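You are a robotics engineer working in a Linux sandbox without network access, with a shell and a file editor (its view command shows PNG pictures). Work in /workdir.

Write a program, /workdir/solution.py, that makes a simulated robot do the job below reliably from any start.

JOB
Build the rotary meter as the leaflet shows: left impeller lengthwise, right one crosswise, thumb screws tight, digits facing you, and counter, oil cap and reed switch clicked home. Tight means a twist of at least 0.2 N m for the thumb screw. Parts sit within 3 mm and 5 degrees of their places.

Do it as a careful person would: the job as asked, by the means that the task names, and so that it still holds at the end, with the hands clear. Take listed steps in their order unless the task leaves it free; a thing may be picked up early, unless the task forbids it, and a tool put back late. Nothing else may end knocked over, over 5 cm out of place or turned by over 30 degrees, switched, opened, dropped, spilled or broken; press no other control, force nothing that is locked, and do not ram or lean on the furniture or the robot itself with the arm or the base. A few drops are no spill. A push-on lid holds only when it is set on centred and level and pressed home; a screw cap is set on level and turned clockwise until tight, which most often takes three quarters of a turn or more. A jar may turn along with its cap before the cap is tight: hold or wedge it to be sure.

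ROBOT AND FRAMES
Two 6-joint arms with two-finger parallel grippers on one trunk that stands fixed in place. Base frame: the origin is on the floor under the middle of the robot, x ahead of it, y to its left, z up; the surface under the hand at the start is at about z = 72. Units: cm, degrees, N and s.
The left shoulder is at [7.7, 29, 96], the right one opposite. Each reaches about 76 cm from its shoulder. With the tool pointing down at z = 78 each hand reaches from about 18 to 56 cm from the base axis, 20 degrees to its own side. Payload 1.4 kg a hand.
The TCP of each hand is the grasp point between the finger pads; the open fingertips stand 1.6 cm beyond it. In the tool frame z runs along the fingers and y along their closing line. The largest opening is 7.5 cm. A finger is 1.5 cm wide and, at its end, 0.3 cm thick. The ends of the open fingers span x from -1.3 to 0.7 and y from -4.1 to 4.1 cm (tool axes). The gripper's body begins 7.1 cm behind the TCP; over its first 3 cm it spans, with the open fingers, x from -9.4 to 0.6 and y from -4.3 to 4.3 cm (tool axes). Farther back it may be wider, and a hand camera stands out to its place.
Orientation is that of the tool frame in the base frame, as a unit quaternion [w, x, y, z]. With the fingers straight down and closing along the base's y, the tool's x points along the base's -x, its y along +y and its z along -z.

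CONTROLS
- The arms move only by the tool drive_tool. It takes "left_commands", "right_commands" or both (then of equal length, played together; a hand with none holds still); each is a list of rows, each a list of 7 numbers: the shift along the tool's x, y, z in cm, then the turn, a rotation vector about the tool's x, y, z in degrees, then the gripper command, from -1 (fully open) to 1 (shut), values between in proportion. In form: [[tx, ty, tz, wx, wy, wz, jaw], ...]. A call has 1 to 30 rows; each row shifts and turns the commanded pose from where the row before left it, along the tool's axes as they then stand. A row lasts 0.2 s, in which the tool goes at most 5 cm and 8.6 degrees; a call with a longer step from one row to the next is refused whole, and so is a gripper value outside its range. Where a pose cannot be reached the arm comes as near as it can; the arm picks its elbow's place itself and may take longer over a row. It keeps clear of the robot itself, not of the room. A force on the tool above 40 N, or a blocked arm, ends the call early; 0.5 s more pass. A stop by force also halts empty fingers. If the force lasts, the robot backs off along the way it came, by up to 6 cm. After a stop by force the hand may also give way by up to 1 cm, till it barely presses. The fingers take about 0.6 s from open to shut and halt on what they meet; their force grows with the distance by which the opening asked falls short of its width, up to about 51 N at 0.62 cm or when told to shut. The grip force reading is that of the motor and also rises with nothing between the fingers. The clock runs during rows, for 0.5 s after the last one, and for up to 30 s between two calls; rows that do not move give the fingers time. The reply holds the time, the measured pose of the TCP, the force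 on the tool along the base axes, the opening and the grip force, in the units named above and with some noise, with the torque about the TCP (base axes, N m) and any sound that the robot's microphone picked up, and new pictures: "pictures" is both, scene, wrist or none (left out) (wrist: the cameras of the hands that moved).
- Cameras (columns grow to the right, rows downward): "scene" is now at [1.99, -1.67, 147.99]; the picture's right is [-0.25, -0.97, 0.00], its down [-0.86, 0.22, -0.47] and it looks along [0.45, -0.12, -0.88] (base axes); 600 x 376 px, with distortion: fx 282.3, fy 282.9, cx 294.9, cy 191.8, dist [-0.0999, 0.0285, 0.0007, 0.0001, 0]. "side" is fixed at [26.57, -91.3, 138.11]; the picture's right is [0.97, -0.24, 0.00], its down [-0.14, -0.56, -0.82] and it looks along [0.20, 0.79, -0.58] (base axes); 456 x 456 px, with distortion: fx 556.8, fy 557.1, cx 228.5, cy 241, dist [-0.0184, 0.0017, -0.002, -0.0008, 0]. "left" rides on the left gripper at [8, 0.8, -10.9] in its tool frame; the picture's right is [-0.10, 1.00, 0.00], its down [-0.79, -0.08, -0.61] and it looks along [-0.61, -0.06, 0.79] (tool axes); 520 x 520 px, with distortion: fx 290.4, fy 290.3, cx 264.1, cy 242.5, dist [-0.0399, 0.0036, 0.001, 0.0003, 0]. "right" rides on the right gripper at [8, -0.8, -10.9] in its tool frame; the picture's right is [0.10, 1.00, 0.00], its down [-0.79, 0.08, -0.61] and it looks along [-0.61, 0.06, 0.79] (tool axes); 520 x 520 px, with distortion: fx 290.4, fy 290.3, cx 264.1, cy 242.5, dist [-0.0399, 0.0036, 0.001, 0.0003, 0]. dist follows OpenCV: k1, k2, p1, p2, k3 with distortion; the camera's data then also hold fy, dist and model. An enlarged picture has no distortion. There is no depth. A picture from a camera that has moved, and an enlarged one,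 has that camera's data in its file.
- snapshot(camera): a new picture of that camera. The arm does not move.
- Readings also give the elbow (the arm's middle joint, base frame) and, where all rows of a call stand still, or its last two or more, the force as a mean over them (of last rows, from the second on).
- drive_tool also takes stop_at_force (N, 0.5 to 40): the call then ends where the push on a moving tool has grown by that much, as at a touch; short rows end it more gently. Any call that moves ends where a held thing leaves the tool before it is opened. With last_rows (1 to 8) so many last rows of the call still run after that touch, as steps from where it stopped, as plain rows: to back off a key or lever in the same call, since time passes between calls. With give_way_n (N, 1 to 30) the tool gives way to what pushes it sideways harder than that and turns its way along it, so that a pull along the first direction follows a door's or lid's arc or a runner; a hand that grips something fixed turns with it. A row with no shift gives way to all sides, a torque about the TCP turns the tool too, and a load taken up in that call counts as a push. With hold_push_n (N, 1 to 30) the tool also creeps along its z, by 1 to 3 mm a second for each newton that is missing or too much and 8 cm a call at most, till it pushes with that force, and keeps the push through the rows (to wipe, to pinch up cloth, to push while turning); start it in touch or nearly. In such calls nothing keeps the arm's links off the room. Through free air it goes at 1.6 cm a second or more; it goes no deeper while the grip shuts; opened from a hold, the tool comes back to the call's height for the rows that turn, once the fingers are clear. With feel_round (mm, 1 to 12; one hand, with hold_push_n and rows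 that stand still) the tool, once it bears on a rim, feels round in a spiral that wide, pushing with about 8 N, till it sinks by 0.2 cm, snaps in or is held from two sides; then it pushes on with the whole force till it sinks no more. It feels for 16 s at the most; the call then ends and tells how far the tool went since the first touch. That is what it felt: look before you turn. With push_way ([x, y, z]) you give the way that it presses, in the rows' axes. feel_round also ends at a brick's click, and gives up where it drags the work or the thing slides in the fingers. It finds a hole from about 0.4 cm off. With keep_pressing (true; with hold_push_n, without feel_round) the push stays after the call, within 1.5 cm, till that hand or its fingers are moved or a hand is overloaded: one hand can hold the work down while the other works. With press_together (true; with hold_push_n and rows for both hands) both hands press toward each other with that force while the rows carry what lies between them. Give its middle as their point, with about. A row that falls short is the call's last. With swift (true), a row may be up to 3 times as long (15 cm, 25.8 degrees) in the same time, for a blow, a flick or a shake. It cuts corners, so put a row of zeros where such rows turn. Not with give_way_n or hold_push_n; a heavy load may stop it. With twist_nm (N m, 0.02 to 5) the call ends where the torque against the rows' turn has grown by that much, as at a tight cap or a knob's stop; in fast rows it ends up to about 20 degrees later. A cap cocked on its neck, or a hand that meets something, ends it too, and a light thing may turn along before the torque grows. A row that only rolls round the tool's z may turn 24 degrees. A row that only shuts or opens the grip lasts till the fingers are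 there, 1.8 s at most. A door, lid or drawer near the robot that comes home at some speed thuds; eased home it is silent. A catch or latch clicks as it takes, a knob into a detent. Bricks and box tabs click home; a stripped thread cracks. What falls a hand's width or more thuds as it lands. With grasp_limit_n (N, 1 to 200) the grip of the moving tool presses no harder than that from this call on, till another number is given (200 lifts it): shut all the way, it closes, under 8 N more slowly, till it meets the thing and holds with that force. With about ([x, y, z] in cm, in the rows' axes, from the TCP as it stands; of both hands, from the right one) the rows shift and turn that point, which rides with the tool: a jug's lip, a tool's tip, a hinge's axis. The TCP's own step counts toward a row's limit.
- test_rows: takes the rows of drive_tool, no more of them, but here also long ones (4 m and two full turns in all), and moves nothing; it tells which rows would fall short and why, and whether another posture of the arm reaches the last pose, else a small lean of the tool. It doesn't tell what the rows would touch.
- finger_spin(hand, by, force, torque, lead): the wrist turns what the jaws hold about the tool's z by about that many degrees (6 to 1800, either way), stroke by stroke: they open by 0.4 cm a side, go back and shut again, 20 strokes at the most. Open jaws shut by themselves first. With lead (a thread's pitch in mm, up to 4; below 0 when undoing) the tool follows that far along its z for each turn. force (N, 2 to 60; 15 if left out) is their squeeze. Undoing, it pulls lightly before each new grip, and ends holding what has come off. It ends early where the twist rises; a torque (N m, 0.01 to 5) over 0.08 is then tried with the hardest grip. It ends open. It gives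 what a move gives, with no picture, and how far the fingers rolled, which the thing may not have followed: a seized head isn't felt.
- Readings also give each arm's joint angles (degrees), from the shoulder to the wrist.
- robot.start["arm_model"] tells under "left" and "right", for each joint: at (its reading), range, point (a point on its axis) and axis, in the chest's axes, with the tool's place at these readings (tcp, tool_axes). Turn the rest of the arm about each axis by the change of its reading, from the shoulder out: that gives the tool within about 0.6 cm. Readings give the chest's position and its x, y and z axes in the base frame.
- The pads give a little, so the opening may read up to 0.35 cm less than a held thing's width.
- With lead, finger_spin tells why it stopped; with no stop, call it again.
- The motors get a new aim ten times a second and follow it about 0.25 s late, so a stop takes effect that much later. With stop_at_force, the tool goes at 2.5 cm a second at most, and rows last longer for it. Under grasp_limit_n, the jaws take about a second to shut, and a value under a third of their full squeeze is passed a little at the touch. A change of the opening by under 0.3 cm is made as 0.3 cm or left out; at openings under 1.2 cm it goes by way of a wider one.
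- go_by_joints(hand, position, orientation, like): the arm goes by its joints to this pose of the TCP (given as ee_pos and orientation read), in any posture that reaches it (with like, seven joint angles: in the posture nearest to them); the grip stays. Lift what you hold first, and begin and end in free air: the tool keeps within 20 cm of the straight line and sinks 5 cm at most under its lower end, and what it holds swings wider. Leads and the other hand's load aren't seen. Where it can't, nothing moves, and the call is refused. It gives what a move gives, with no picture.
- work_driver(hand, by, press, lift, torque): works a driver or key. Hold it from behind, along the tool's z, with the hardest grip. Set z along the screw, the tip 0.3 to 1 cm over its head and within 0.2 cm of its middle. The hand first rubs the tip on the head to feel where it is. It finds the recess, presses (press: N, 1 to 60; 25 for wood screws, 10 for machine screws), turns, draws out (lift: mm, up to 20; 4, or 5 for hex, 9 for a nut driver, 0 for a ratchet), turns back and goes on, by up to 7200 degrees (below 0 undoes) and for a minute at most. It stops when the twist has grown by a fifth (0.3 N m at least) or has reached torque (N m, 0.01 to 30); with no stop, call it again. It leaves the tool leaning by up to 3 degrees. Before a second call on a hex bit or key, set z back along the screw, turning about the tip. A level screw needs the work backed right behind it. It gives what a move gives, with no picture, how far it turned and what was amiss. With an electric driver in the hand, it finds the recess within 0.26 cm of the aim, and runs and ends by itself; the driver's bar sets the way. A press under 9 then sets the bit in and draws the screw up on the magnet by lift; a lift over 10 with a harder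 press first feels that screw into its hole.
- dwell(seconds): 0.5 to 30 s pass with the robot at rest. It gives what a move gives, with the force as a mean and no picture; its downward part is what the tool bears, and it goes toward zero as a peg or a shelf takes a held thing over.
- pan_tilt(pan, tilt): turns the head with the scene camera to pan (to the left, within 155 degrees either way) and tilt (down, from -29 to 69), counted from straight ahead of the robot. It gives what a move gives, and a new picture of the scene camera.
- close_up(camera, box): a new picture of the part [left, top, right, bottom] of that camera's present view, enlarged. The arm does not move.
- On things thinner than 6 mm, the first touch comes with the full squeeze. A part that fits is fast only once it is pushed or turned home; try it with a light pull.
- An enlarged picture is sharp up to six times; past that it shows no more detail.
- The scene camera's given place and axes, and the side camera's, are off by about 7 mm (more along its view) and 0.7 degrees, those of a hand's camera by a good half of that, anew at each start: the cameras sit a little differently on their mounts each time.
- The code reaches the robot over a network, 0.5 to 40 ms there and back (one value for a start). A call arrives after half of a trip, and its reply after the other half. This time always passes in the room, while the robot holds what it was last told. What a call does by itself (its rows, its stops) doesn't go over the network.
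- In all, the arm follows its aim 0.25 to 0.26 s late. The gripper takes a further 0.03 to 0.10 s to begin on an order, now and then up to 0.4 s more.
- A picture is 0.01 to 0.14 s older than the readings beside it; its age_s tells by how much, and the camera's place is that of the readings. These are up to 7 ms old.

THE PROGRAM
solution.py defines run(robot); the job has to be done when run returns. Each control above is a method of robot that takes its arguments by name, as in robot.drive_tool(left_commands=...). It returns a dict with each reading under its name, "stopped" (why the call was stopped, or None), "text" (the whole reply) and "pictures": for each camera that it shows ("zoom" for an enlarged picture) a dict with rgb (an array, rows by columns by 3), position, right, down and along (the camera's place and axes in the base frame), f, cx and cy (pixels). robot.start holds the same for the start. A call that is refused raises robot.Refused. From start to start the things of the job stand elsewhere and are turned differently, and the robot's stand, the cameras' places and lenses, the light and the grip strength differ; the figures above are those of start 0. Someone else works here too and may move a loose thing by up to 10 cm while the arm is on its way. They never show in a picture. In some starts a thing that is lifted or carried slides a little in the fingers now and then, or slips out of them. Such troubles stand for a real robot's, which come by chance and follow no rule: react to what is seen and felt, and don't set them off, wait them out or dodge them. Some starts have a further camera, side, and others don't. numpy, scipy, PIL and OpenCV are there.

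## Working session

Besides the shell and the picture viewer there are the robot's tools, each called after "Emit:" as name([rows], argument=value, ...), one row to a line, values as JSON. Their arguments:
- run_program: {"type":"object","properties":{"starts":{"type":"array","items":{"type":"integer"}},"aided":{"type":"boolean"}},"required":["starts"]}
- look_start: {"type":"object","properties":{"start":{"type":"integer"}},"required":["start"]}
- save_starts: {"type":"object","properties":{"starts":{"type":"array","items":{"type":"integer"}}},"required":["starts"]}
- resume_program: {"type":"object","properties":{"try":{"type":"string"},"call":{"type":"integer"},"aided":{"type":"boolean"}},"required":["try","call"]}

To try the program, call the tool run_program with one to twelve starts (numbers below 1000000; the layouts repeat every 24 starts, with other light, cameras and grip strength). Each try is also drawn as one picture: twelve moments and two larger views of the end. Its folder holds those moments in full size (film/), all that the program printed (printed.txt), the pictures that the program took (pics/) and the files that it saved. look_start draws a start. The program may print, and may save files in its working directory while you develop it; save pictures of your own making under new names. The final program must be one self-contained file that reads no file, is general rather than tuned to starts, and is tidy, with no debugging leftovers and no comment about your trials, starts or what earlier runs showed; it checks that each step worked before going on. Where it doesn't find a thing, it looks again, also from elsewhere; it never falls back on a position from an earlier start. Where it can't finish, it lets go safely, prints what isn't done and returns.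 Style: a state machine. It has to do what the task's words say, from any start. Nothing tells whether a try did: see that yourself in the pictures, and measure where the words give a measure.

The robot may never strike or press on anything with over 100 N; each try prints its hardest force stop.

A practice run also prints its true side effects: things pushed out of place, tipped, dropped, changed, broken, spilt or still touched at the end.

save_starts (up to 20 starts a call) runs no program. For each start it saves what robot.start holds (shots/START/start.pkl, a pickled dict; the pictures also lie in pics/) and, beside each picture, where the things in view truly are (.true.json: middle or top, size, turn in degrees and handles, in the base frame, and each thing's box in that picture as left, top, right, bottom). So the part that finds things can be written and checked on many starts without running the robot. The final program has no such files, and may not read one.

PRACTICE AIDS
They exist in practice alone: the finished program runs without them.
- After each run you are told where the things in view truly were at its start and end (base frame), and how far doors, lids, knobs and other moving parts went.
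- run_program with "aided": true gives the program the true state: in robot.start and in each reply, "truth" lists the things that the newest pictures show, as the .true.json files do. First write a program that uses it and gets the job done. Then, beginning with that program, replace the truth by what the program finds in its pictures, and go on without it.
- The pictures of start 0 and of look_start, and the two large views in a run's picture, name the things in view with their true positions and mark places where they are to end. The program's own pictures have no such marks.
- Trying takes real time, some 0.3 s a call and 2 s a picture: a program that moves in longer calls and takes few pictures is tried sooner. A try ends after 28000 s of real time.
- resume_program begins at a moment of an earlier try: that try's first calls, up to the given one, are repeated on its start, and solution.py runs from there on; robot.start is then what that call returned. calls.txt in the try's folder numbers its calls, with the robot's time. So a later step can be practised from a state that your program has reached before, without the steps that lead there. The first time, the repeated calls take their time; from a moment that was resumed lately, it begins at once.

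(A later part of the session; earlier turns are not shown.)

```bash
cd /workdir && cat src/a_geom.py src/b_kin.py src/c_shape.py src/d_parts.py
```

```text
import collections
import contextlib
import enum
import functools
import itertools
import re
from dataclasses import dataclass

import cv2
import numpy as np
from scipy.linalg import block_diag
from scipy.ndimage import maximum_filter1d
from scipy.spatial import ConvexHull, KDTree
from scipy.spatial.transform import Rotation

DEG = np.pi / 180
UP = np.array([0.0, 0.0, 1.0])


# ---------------------------------------------------------------------------
# Poses: 4 x 4 matrices, lengths in cm, angles in radians
# ---------------------------------------------------------------------------

def pose(position=(0, 0, 0), rotation=None):
    result = np.eye(4)
    result[:3, 3] = position
    if rotation is not None:
        result[:3, :3] = rotation
    return result


def shift(x=0.0, y=0.0, z=0.0):
    return pose((x, y, z))


def turn(axis, angle):
    """Turn about the x, y or z axis; an array of angles gives an array of poses."""
    angle = np.asarray(angle, float)
    i, j = {"x": (1, 2), "y": (2, 0), "z": (0, 1)}[axis]
    result = np.tile(np.eye(4), angle.shape + (1, 1))
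    result[..., i, i] = result[..., j, j] = np.cos(angle)
    result[..., j, i] = np.sin(angle)
    result[..., i, j] = -np.sin(angle)
    return result


def inverse(frame):
    return np.linalg.inv(frame)


def apply(frame, points):
    """Points given in a frame (or in each of several frames), in the outer frame."""
    points = np.asarray(points, float)
    if points.ndim == 1:
        return frame[..., :3, :3] @ points + frame[..., :3, 3]
    return points @ np.swapaxes(frame[..., :3, :3], -1, -2) + frame[..., None, :3, 3]


def nudge(step):
    """The pose made of a shift step[:3] and a rotation vector step[3:]."""
    return pose(step[:3], cv2.Rodrigues(np.array(step[3:], float))[0])


def step_of(frame):
    """The reverse of nudge."""
    return np.r_[frame[:3, 3], Rotation.from_matrix(frame[:3, :3]).as_rotvec()]


def gap_between(start, end):
    """Shift and rotation vector from one pose to another, along the outer axes."""
    spin = Rotation.from_matrix(end[:3, :3] @ start[:3, :3].T).as_rotvec()
    return np.r_[end[:3, 3] - start[:3, 3], spin]


def length(vectors):
    return np.linalg.norm(vectors, axis=-1)


def unit(vectors):
    return vectors / np.maximum(length(vectors), 1e-12)[..., None]


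def wrap(angle, period=2 * np.pi):
    return (angle + period / 2) % period - period / 2


def yaw_of(frame):
    return np.arctan2(frame[1, 0], frame[0, 0])


def tilt_of(frame):
    return np.arccos(np.clip(frame[2, 2], -1, 1))


# ---------------------------------------------------------------------------
# Kinematics of one arm
# ---------------------------------------------------------------------------

class Linkage:
    """Joints: swing, shoulder, elbow, wrist pitch, wrist yaw, roll; alike for both arms."""

    SHOULDER, UPPER, FORE, FORE_SIDE, WRIST, HAND, CRANK = 2.0, 26.4, 24.5, 6.0, 7.39, 16.64, 4.4
    TOOL = pose((HAND, 0, -CRANK), [[0, 0, 1], [0, 1, 0], [-1, 0, 0]])
    LOW = np.array([-140, -80, 24, -84, -82, -113]) * DEG
    HIGH = np.array([140, 110, 165, 84, 82, 113]) * DEG
    BEYOND = np.array([5, 5, 6, 3.5, 5, 4.5]) * DEG     # so far the aims may lie outside that working range

    def __init__(self, start, side):
        chest = pose(start["chest position"], np.array(start["chest axes"]).T)
        points = apply(chest, start["arm_model"][side]["point"])
        self.base = np.r_[points[0, :2], points[1, 2]]
        self.mirror = 1 if side == "right" else -1

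    def from_reading(self, angles):
        swing, shoulder, _, elbow, pitch, yaw, roll = angles
        return np.array([self.mirror * swing, shoulder, elbow, pitch,
                         self.mirror * (90 - yaw), self.mirror * roll]) * DEG

    def frames(self, q):
        """The frame after each joint, and that of the tool."""
        q = np.moveaxis(np.asarray(q), -1, 0)
        links = (pose(self.base) @ turn("z", q[0]),
                 shift(self.SHOULDER) @ turn("y", q[1]),
                 shift(z=self.UPPER) @ turn("y", q[2] - np.pi / 2),
                 shift(self.FORE, 0, self.FORE_SIDE) @ turn("y", q[3]),
                 shift(self.WRIST) @ turn("z", q[4]),
                 turn("x", q[5]),
                 self.TOOL)
        return list(itertools.accumulate(links, np.matmul))

    def tool(self, q):
        return self.frames(q)[-1]

    def jacobian(self, q, point=(0, 0, 0)):
        """Shift of a point of the tool and turn of the tool per radian of each joint."""
        frames = self.frames(q)
        axes = np.array([frame[:3, k] for frame, k in zip(frames, (2, 1, 1, 1, 2, 0))])
        levers = apply(frames[-1], point) - np.array([frame[:3, 3] for frame in frames[:6]])
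        return np.vstack([np.cross(axes, levers).T, axes.T])

    def joints(self, tool):
        """Joint angles for one or many tool poses; what is too far is met in height only."""
        hand = tool @ inverse(self.TOOL)
        wrist = hand[..., :3, 3] - self.base
        swing = np.arctan2(wrist[..., 1], wrist[..., 0])
        local = turn("z", -swing) @ hand
        yaw = np.arcsin(np.clip(local[..., 1, 0], -1, 1))
        dip = np.arctan2(-local[..., 2, 0], local[..., 0, 0])
        roll = np.arctan2(-local[..., 1, 2], local[..., 1, 1])
        out = np.hypot(wrist[..., 0], wrist[..., 1]) - self.SHOULDER - self.WRIST * np.cos(dip)
        up = wrist[..., 2] + self.WRIST * np.sin(dip)
        fore = np.hypot(self.FORE, self.FORE_SIDE)
        least_bend = self.LOW[2] - 1e-4 - np.arctan2(self.FORE_SIDE, self.FORE)
        longest = self.UPPER ** 2 + fore ** 2 + 2 * self.UPPER * fore * np.cos(least_bend)
        out = np.minimum(out, np.sqrt(np.maximum(longest - up ** 2, 0)))
        bend = np.arccos(np.clip((out ** 2 + up ** 2 - self.UPPER ** 2 - fore ** 2)
                                 / (2 * self.UPPER * fore), -1, 1))
        shoulder = np.arctan2(out, up) - np.arctan2(fore * np.sin(bend), self.UPPER + fore * np.cos(bend))
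        elbow = bend + np.arctan2(self.FORE_SIDE, self.FORE)
        return np.stack([swing, shoulder, elbow, dip + np.pi / 2 - shoulder - elbow, yaw, roll], -1)

    def margin(self, q):
        """How far the joints are from the nearest end of their working range."""
        return np.minimum(q - self.LOW, self.HIGH - q).min(-1)


# ---------------------------------------------------------------------------
# Shapes: edges to match in pictures, convex solids that hide things, skin points to keep clear of
# ---------------------------------------------------------------------------

def arc(radius, x=0.0, y=0.0, start=0.0, end=360.0, count=36):
    angles = np.linspace(start, end, count, endpoint=abs(end - start) < 360) * DEG
    return np.c_[x + radius * np.cos(angles), y + radius * np.sin(angles)]


def oblong(size_x, size_y, radius=0.01, x=0.0, y=0.0):
    """A rectangle with rounded corners, anticlockwise."""
    corners = ((1, 1), (-1, 1), (-1, -1), (1, -1))
    return np.vstack([arc(radius, x + i * (size_x / 2 - radius), y + j * (size_y / 2 - radius),
                          90 * k, 90 * k + 90, 6) for k, (i, j) in enumerate(corners)])


def at_height(outline, z):
    return np.c_[outline, np.full(len(outline), float(z))]


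def along(line, spacing, closed=True):
    """Evenly spaced points of a polyline, and its direction at each."""
    line = np.vstack([line, line[:1]]) if closed else np.asarray(line, float)
    legs = np.diff(line, axis=0)
    run = np.r_[0, np.cumsum(length(legs))]
    count = max(16 if closed else 1, round(run[-1] / spacing))
    marks = (np.arange(count) + 0.5) * run[-1] / count
    leg = np.searchsorted(run, marks) - 1
    return line[leg] + unit(legs[leg]) * (marks - run[leg])[:, None], unit(legs[leg])


class Shape:
    def __init__(self, spacing=0.2):
        self.spacing = spacing
        self.edges = np.zeros((0, 4, 3))    # point, direction, normals of the two faces that meet there
        self.sharp = np.zeros(0, bool)      # the other edges show only where they are the outline
        self.solids = []                    # the bounding planes of each convex piece
        self.corners = np.zeros((0, 3))
        self.skin = np.zeros((0, 3))
        self.core = np.zeros((0, 3))        # points well inside
        self.middle, self.radius = np.zeros(3), 0.0

    def _add_edges(self, points, directions, first, second, sharp=True):
        rows = np.stack(np.broadcast_arrays(points, directions, first, second), 1)
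        self.edges = np.vstack([self.edges, rows])
        self.sharp = np.r_[self.sharp, np.full(len(rows), sharp)]

    def solid(self, corners):
        hull = ConvexHull(corners)
        self.solids.append(np.unique(hull.equations.round(4), axis=0))
        corners = hull.points[hull.vertices]
        self.corners = np.vstack([self.corners, corners])
        self.core = np.vstack([self.core, 0.7 * corners + 0.3 * corners.mean(0)])
        self.middle = (self.corners.min(0) + self.corners.max(0)) / 2
        self.radius = length(self.corners - self.middle).max()
        return self

    def block(self, outline, bottom, top, frame=np.eye(4)):
        """A convex prism that takes up room but has no edges to match."""
        rim = along(outline, 2 * self.spacing)[0]
        levels = np.linspace(bottom, top, 2 + int((top - bottom) / (4 * self.spacing)))
        middle = rim.mean(0)
        rings = 1 + int(length(rim - middle).min() / (4 * self.spacing))
        lid = [at_height(middle + (rim[::2] - middle) * k / rings, top) for k in range(1, rings)]
        self.skin = np.vstack([self.skin, apply(frame, np.vstack([at_height(rim, z) for z in levels] + lid))])
        return self.solid(apply(frame, np.vstack([at_height(outline[::2], z) for z in (bottom, top)])))

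    def wall(self, outline, bottom, top, frame=np.eye(4), rims=(True, True)):
        """The edges of a prism: its lower and upper rim and the lines along its side."""
        def outward(directions):
            return np.cross(directions, UP) @ frame[:3, :3].T

        for z, facing, wanted in zip((bottom, top), (-1, 1), rims):
            if wanted:
                points, directions = along(at_height(outline, z), self.spacing)
                self._add_edges(apply(frame, points), directions @ frame[:3, :3].T,
                                outward(directions), facing * frame[:3, 2])
        sides = outward(unit(at_height(np.roll(outline, -1, 0) - outline, 0)))
        heights = along([[bottom], [top]], self.spacing, closed=False)[0][:, 0]
        for z in heights:
            self._add_edges(apply(frame, at_height(outline, z)), frame[:3, 2],
                            sides, np.roll(sides, 1, 0), sharp=False)
        return self

    def prism(self, outline, bottom, top, frame=np.eye(4), rims=(True, True)):
        return self.block(outline, bottom, top, frame).wall(outline, bottom, top, frame, rims)

    def mark(self, outline, z, frame=np.eye(4), facing=1):
        """A closed line on a flat face: the rim of a hole, or a change of colour."""
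        points, directions = along(apply(frame, at_height(outline, z)), self.spacing)
        self._add_edges(points, directions, facing * frame[:3, 2], facing * frame[:3, 2])
        return self

    def loft(self, sections):
        """A solid through a row of cross-sections, of which only the outline is matched."""
        for k, (near, far) in enumerate(zip(sections, sections[1:])):
            self.solid(np.vstack([near, far]))
            faces = unit(np.cross(np.roll(near, -1, 0) - near, far - near))
            faces *= np.sign(((near - near.mean(0)) * faces).sum(1))[:, None]
            for i, face in enumerate(faces):
                self._add_edges(*along([near[i], far[i]], self.spacing, False), face, faces[i - 1], False)
                if k == 0:
                    end = unit(near.mean(0) - far.mean(0)) * [0, 0, 1]
                    self._add_edges(*along([near[i - 1], near[i]], self.spacing / 2, False), faces[i - 1], end, False)
        return self

    def facing_edges(self, eye):
        """Points and directions of the edges that are turned towards an eye."""
        first, second = np.einsum("nkj,nj->kn", self.edges[:, 2:], unit(eye - self.edges[:, 0])) > 0
        shown = np.where(self.sharp, first | second, first != second)
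        return self.edges[shown, 0], self.edges[shown, 1]

    def hides(self, eye, points, grown):
        """Which points lie in or behind this shape, grown by a margin, as seen from an eye."""
        hidden = np.zeros(len(points), bool)
        for planes in self.solids:
            outside = planes[:, :3] @ eye + planes[:, 3] - grown
            slope = (points - eye) @ planes[:, :3].T
            cut = -outside / np.where(abs(slope) < 1e-9, 1e-9, slope)
            enters = np.where(slope <= -1e-9, cut, 0).max(1, initial=0)
            leaves = np.where(slope > -1e-9, cut, 1).min(1, initial=1)
            hidden |= enters < leaves
        return hidden

    def contains(self, points):
        return np.any([(points @ planes[:, :3].T + planes[:, 3]).max(1) < -0.06 for planes in self.solids], 0)

    def visible_edges(self, eye):
        points, directions = self.facing_edges(eye)
        shown = ~self.hides(eye, points, -0.03)
        return points[shown], directions[shown]


# ---------------------------------------------------------------------------
# The meter and the hand. A part's frame lies in the middle of its foot: x right, y back, z up.
# ---------------------------------------------------------------------------

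TABLE = 72.0
DECK_FRONT, DECK_TOP = 15.7, 85.2       # the slab on which the robot's arms stand
FRONT, BOARD = turn("x", np.pi / 2), shift(z=0.4) @ turn("x", 67 * DEG)
BODY_TOP, PLATE_TOP, COVER_TOP, RACK_TOP = 5.9, 7.3, 11.3, 1.6
CASE = oblong(12.8, 5.9, 0.45)
SHAFTS = ((-1.6, 0.0), (1.6, 0.0))
DOWEL_HOLES = ((-4.6, 1.8), (4.6, 1.8))
SCREW_HOLES = ((-5.3, -0.4), (5.3, -0.4))
BOSS, NIPPLE, REED_HOLE = (-1.6, 0.0), (2.5, 1.3), (0.0, 0.6)
RACKED_IMPELLERS, RACKED_SCREWS = ((-25.5, 9, 0.8), (-16.5, 9, 0.8)), ((-25.5, 1.5, 0.4), (-16.5, 1.5, 0.4))
RACKED_DOWELS, RACKED_REED = ((-26.5, -5, 0.4), (-21, -5, 0.4)), ((-15.5, -5, 0.4),)
TEETH = 32
LOWER_RIM, UPPER_RIM, NO_RIM = (True, False), (False, True), (False, False)


class Rest:
    """A way of lying: the axis is tilted about a point of it, so far along it and so high up."""

    def __init__(self, tilt=0.0, along=0.0, height=0.0, slack=(0.5, 0.5)):
        self.tilted = turn("x", tilt * DEG) @ shift(z=-along)
        self.frame, self.slack = shift(z=height) @ self.tilted, slack
        self.lying = tilt % 180 != 0

    def covariance(self, across, degrees):
        change = adjoint(inverse(self.tilted))
        return change @ doubt((across, across, 0.12 if self.lying else 0.05), (*self.slack, degrees)) @ change.T


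STANDING, IN_HOLE = Rest(), Rest(slack=(2.5, 2.5))


@dataclass
class Grip:
    """Where the fingers may close: on the origin of a frame and along its y, at some turns about the part's axis."""

    width: float
    frame: np.ndarray
    yaws: tuple = ()        # any, if none are given
    cost: float = 0.0
    pitches: tuple = ()     # the least and the most, where the part's skin does not tell them


def grips(width, *heights, yaws=(), cost=0.0):
    return tuple(Grip(width, shift(z=height), yaws, cost + 0.25 * rank) for rank, height in enumerate(heights))


@dataclass(eq=False)
class Kind:
    name: str
    shape: Shape
    grips: tuple = ()
    folds: int = 0          # how often it looks alike in one turn about its axis; 0 for a round part
    spins: tuple = (0,)     # turns about its axis to try when matching it, for details that repeat
    rests: tuple = (STANDING,)
    holes: tuple = ()       # the places that the rack has for it
    tints: tuple = ()       # pairs of a colour and the points of its skin that have it
    weight: float = 0.2     # newtons


def drilled(shape, z, *patterns):
    for radius, places in patterns:
        for place in places:
            shape.mark(arc(radius, *place), z)
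    return shape


def body_shape():
    shape = Shape(0.25).prism(CASE, 0.1, BODY_TOP).prism(oblong(16.7, 10.93), 0, 0.1, rims=UPPER_RIM)
    meet = np.arccos(1.6 / 2.41) / DEG
    chamber = arc(2.41, 1.6, 0, meet - 180, 180 - meet, 60)[:-1]
    shape.mark(np.vstack([chamber, -chamber]), BODY_TOP)
    drilled(shape, BODY_TOP, (0.31, SCREW_HOLES), (0.39, DOWEL_HOLES))
    drilled(shape, 0.15, (0.58, itertools.product((-7.78, 7.78), (-4.8, 4.8))))
    for x in (-4.18, 4.18):
        shape.mark(oblong(2.9, 2.3, x=x, y=3.24), 2.95, FRONT)
    port = arc(2.0, 0, 3.13)
    return shape.prism(port, -5.17, 5.17, FRONT, rims=NO_RIM).mark(arc(1.49, 0, 3.13), 5.17, FRONT)


def impeller_shape():
    roll = np.exp(1j * np.linspace(0, np.pi / 2, 20, endpoint=False))
    lobe, waist = 5 * roll - roll ** 5, 1j * (3 * roll + roll ** -3)[::2]
    cycloid = np.r_[lobe, waist, -lobe, -waist] * 0.387 * np.exp(-1j * np.pi / 4)
    outline = np.c_[cycloid.real, cycloid.imag]
    shape = Shape(0.12).wall(outline - 0.028 * unit(outline), 0.8, 4.87).block(oblong(2.4, 1.5), 0.8, 4.87)
    shape.block(arc(1.1, -1.2), 0.8, 4.87).block(arc(1.1, 1.2), 0.8, 4.87)
    return shape.prism(arc(0.39), 4.87, 9.35).mark(arc(0.25), 9.5).prism(arc(0.39), 0, 0.8, rims=NO_RIM)


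def dowel_shape():
    return Shape(0.1).prism(arc(0.4), 0.15, 3.45).block(arc(0.25), 0, 3.6).mark(arc(0.25), 3.6)


def ring_shape(chamfer, height, *radii):
    shape = Shape(0.1).block(arc(1.1 - chamfer), 0, chamfer).prism(arc(1.1), chamfer, height)
    return drilled(shape, height, *((radius, [(0, 0)]) for radius in radii))


def gear_shape():
    angles = (np.arange(TEETH)[:, None] + [-0.38, -0.14, 0.14, 0.38]).ravel() * 2 * np.pi / TEETH
    teeth = np.tile([1.476, 1.663, 1.663, 1.476], TEETH)[:, None] * np.c_[np.cos(angles), np.sin(angles)]
    return Shape(0.08).block(arc(1.55), 0, 0.8).mark(teeth, 0.8).prism(arc(0.8), 0.8, 1.4).mark(arc(0.455), 1.4)


def plate_shape():
    return drilled(Shape().prism(CASE, 0, 1.4), 1.4, (1.14, SHAFTS), (0.36, SCREW_HOLES), (0.43, DOWEL_HOLES))


def cover_shape():
    shape = Shape().prism(CASE, 0, 4).prism(arc(0.9, *BOSS), 4, 4.75).prism(arc(0.5, *NIPPLE), 4, 4.8)
    return drilled(shape, 4, (0.365, SCREW_HOLES))


def screw_shape():
    shape = Shape(0.04).wall(arc(0.3), 0.2, 0.2, rims=LOWER_RIM)
    shape.spacing = 0.1
    shape.block(arc(0.15), 0, 0.2).prism(arc(0.3), 0.2, 6.33, rims=NO_RIM).prism(arc(0.59), 6.33, 7.02, rims=LOWER_RIM)
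    return shape.prism(arc(1.25), 7.02, 8.1, rims=LOWER_RIM).block(arc(1.1), 8.1, 8.3).mark(arc(1.096), 8.3)


def counter_shape():
    shape = Shape(0.15).prism(oblong(4.6, 4.0, 0.29), 0, 3.6).mark(arc(0.44, *REED_HOLE), 3.6)
    return shape.mark(oblong(4.02, 2.02, y=2.08), 2.02, FRONT).mark(oblong(3.69, 1.15, y=2.3), 2.02, FRONT)


def reed_shape():
    shape = Shape(0.1).prism(arc(0.74), 1.35, 3.3).prism(arc(0.4), 3.4, 3.9, rims=LOWER_RIM).mark(arc(0.31), 4.0)
    return shape.prism(arc(0.4), 0.12, 1.35, rims=LOWER_RIM).block(arc(0.3), 0, 0.12)


def rack_shape():
    shape = Shape(0.3).prism(oblong(16, 18.9, 0.45, -21, 2.25), 0, RACK_TOP)
    holes = ((0.44, RACKED_IMPELLERS), (0.36, RACKED_SCREWS), (0.47, RACKED_DOWELS + RACKED_REED))
    return drilled(shape, RACK_TOP, *((radius, np.array(places)[:, :2]) for radius, places in holes))


def leaflet_shape():
    sheet = oblong(42, 40, x=-12.1, y=20)
    corners = apply(BOARD, at_height(sheet, 0))
    return Shape(0.5).block(sheet, -0.4, 0, BOARD).solid(np.vstack([corners, corners * (1, 1, 0)]))


def figure_shape():
    """The dark view from above in the lower right corner of the leaflet, by which the leaflet is found."""
    shape = Shape(0.3).block(oblong(10.4, 7.2, y=4.85), -0.4, 0, BOARD).mark(oblong(10.4, 7.2, y=4.85), 0, BOARD)
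    return shape.mark(oblong(8.1, 3.9, 0.3, y=4.85), 0, BOARD).mark(oblong(17.6, 0.02), 0, BOARD)


def neighbours_shape():
    """The tray to the left of the mat, and the other station with its glass tube to the right."""
    shape = Shape(0.5).block(oblong(18.4, 43, 0.5, -45.3, 2.6), 0, 3).block(oblong(11, 18, 0.5, 41, 2), 0, 1.6)
    return shape.block(oblong(30, 25, 1, 52, -1.5), 0, 5).block(arc(1.5, 38.2, 8.5), 0, 14)


def rings(radius, *heights, at=(0, 0)):
    return np.vstack([at_height(arc(radius, *at, count=12), z) for z in heights])


# A colour: weights for the logarithms of red, green and blue, and the least that their sum comes to.
RED, GREEN, BLUE = ((1, -1, 0), 0.16), ((-0.5, 1, -0.5), 0.08), ((-1, 0, 1), 0.14)
YELLOW, DARK, NOT_BLACK = ((0.5, 0.5, -1), 0.06), ((-0.33, -0.33, -0.33), 0.15), ((0.33, 0.33, 0.33), -0.6)
NOT_YELLOW = ((-0.5, -0.5, 1), -0.16)
ACROSS, LENGTHWISE, LEVEL = (0, 180), (90, 270), (2, 0.5)
BY_THE_BORES = (Grip(1.1, shift(z=1.6), LENGTHWISE, 6, (9, 41)),)
BY_A_LOBE = tuple(Grip(4.07, shift(x, 0, 2.83) @ turn("x", -np.pi / 2) @ turn("z", facing), ACROSS, 2)
                  for x in (-1.7, 1.7) for facing in (0, np.pi))

BODY = Kind("meter body", body_shape(), folds=1, tints=((YELLOW, at_height(oblong(11, 4.6), BODY_TOP)),))
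RACK = Kind("rack", rack_shape(), folds=1)
LEAFLET = Kind("leaflet", leaflet_shape(), folds=1)
FIGURE = Kind("figure", figure_shape(), folds=1, tints=((DARK, apply(BOARD, at_height(oblong(9, 5, 0.3, y=4.85), 0))),))
NEIGHBOURS = Kind("neighbours", neighbours_shape())
IMPELLER = Kind("impeller", impeller_shape(), grips(0.78, 7.0, 8.2) + grips(4.6, 3.6, 2.0, yaws=LENGTHWISE)
                + BY_A_LOBE, folds=2, rests=(STANDING, *(Rest(tilt, 0.8, 1.08, (5, 3)) for tilt in (90, 73, 57))),
                holes=RACKED_IMPELLERS, weight=1.1,
                tints=((DARK, np.vstack([rings(1.1, 2, 4, at=(x, 0)) for x in (-1.2, 1.2)])),))
DOWEL = Kind("dowel pin", dowel_shape(), grips(0.8, 2.4, 2.7), rests=(STANDING, Rest(90, 1.8, 0.4, LEVEL)),
             holes=RACKED_DOWELS)
PLATE = Kind("head plate", plate_shape(), grips(5.9, 0.8, 1.0, 1.15, yaws=ACROSS) + BY_THE_BORES, folds=1, weight=2.8,
             tints=((DARK, np.vstack([rings(0.2, 1.4, at=hole) for hole in DOWEL_HOLES])),
                    (NOT_YELLOW, at_height(oblong(7, 4.6), 1.4))))
BEARING = Kind("ball bearing", ring_shape(0.1, 1.1, 0.893, 0.6, 0.525), grips(2.2, 1.1, 1.2, 0.95),
               tints=((RED, rings(0.75, 1.1)),))
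GEAR = Kind("timing gear", gear_shape(), grips(3.1, 0.85, 1.0, 1.1),
            spins=tuple(np.arange(-1, 2) * 2 * np.pi / TEETH / 3))
MAGNET = Kind("magnet coupling", ring_shape(0.03, 1.2, 0.945, 0.62, 0.45), grips(2.2, 0.95, 1.1, 1.25),
              tints=((RED, np.vstack([rings(1.02, 1.2), rings(1.1, 0.3, 0.6, 0.9)])),))
COVER = Kind("gear cover", cover_shape(), grips(5.9, 2.0, 3.0, yaws=ACROSS), folds=1, weight=5.0,
             tints=((YELLOW, at_height(oblong(8, 5), 4)),))
SCREW = Kind("thumb screw", screw_shape(), grips(2.4, 7.65) + grips(0.57, 4.8, cost=3),
             rests=(STANDING, *(Rest(tilt, 7.65, 1.25, (4, 0.5)) for tilt in (82, 96, 102))),
             holes=RACKED_SCREWS,
             tints=((DARK, np.vstack([rings(1.2, 7.4, 7.9), rings(0.6, 8.3)])), (NOT_BLACK, rings(0.26, 2, 3.5, 5))))
COUNTER = Kind("counter", counter_shape(), grips(4.0, 2.0, 2.8, yaws=ACROSS) + grips(4.6, 2.0, 2.8, yaws=LENGTHWISE), folds=1,
               tints=((DARK, rings(0.2, 3.6, at=REED_HOLE)),), weight=0.7)
CAP = Kind("oil cap", Shape(0.1).prism(arc(0.9), 0, 1.68).mark(arc(0.78), 1.8), grips(1.8, 1.0, 1.3),
           rests=(STANDING, Rest(90, 0.9, 0.9, LEVEL)), tints=((BLUE, rings(0.9, 0.6, 1.2)),))
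REED = Kind("reed switch", reed_shape(), grips(1.46, 2.4, 2.8), rests=(STANDING, Rest(90, 2.3, 0.75, LEVEL)),
            holes=RACKED_REED, tints=((GREEN, rings(0.74, 1.8, 2.3, 2.8)),))


@dataclass(eq=False)
class Place:
    """Where a part is to go, in the frame of the meter's body."""

    name: str
    kind: Kind
    frame: np.ndarray
    gates: tuple = ()       # where it threads in or on: how high above its place, and at which level of the part
    drop: float = 0.0       # it is let go so far above its place, where the fingers can't follow it
    leeway: float = 0.25    # and may be let go so much higher still
    push: float = 3.0       # newtons
    clicks: bool = False
    thread: float = 0.0     # so far it is screwed down to here, from where an earlier step has set it

    @property
    def entry(self):
        return self.gates[0][0] if self.gates else 0.0

    @property
    def clear(self):
        """So far above its place the part's foot is level with the first gate."""
        return sum(self.gates[0]) if self.gates else 0.0


def both(kind, spots, z, prefix="", **how):
    return [Place(f"{prefix}{side} {kind.name}", kind, shift(*spot, z), **how)
            for side, spot in zip(("left", "right"), spots)]


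LEAFLET_STEPS = (
    Place("left impeller", IMPELLER, shift(*SHAFTS[0], 0.9), ((4.2, 0.8), (0.8, 0))),
    Place("right impeller", IMPELLER, shift(*SHAFTS[1], 0.9) @ turn("z", np.pi / 2), ((4.2, 0.8), (0.8, 0))),
    *both(DOWEL, DOWEL_HOLES, 4.7, gates=((1.2, 0),), push=8),
    Place("head plate", PLATE, shift(z=BODY_TOP), ((4.5, 0), (2.4, 0)), push=6),
    *both(BEARING, SHAFTS, 6.6, gates=((3.8, 0),), drop=0.35, leeway=0.3),
    *both(GEAR, SHAFTS, 7.7, gates=((2.7, 0),), push=6),
    Place("magnet coupling", MAGNET, shift(*SHAFTS[0], 9.1), ((1.3, 0),), push=6),
    Place("gear cover", COVER, shift(z=PLATE_TOP), ((3.1, 0), (1.0, 0)), push=6),
    *both(SCREW, SCREW_HOLES, 5.6, gates=((5.7, 0),), drop=0.4, leeway=2.0, push=0),
    *both(SCREW, SCREW_HOLES, 5.0, "tight ", thread=0.6),
    Place("counter", COUNTER, shift(*BOSS, COVER_TOP), ((0.8, 0),), clicks=True),
    Place("oil cap", CAP, shift(*NIPPLE, COVER_TOP), ((0.9, 0),), clicks=True),
    Place("reed switch", REED, shift(*BOSS) @ shift(*REED_HOLE, 13.7), ((1.2, 0),), clicks=True),
)

WIDEST, UNLIMITED_GRIP = 7.5, 200
PINCH = np.array([0.0, 0.0, 1.0])       # the point between the pads, in the tool's frame, that takes a part
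FINGER = np.array([                     # cross-sections of a finger: z, back edge, inner face, outer face
    (1.6, -0.51, 0.0, 0.285), (-1.06, -2.82, 0.06, 0.77), (-2.8, -4.42, 0.2, 1.47),
    (-4.3, -6.5, 0.2, 2.1), (-5.0, -9.4, 0.2, 2.3), (-7.1, -9.4, 0.2, 2.3)])
FINGER_FRONT = 0.645


@functools.cache
def fingers_shape(width):
    shape = Shape(0.12)
    for side in (-1, 1):
        sections = [np.array([(x, side * (width / 2 + y), z) for x, y in
                              ((FINGER_FRONT, inner), (FINGER_FRONT, outer), (back, outer), (back, inner))])
                    for z, back, inner, outer in FINGER]
        shape.loft(sections[:3]).solid(np.vstack(sections[2:]))
    return shape


class Hand:
    """The room that a hand takes up, in the tool's frame. Its camera sits a little to one side."""

    def __init__(self, width, mirror=0):
        self.width = width
        self.camera = shift(8.75, -0.87 * mirror, -11.85) @ turn("y", -37.6 * DEG)
        fingers = [(x, side * (width / 2 + outer), z) for z, back, _, outer in FINGER
                   for x in (FINGER_FRONT, back) for side in (-1, 1)]
        self.tips = np.array(fingers[:4])
        self.corners = np.vstack([fingers[4:], *itertools.product((-9.4, 0.6), (-4.3, 4.3), (-7.0,)),
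                                  apply(self.camera, list(itertools.product((-1.25, 1.25), repeat=3)))])

    def distances(self, points):
        """About how far points lie from the fingers, and from the rest of the hand."""
        x, y, z = np.moveaxis(points, -1, 0)
        depth, back, _, outer = FINGER[::-1].T
        aside = abs(y) - self.width / 2
        fingers = np.maximum.reduce([x - FINGER_FRONT, 0.75 * (np.interp(z, depth, back) - x), z - depth[-1],
                                     depth[0] - z, -aside, aside - np.interp(z, depth, outer)])
        rails = np.maximum.reduce([abs(x + 4.4) - 5.0, abs(y) - 4.3, abs(z + 8.0) - 1.2])
        motor = np.maximum(np.hypot(x + 4.4, y) - 2.9, z + 8.0)
        bracket = np.maximum.reduce([abs(x - 3) - 5, abs(y) - 1.2, abs(z + 11.85) - 0.6])
        camera = abs(apply(inverse(self.camera), points)).max(-1) - 1.25
        return fingers, np.minimum.reduce([rails, motor, bracket, camera])
```

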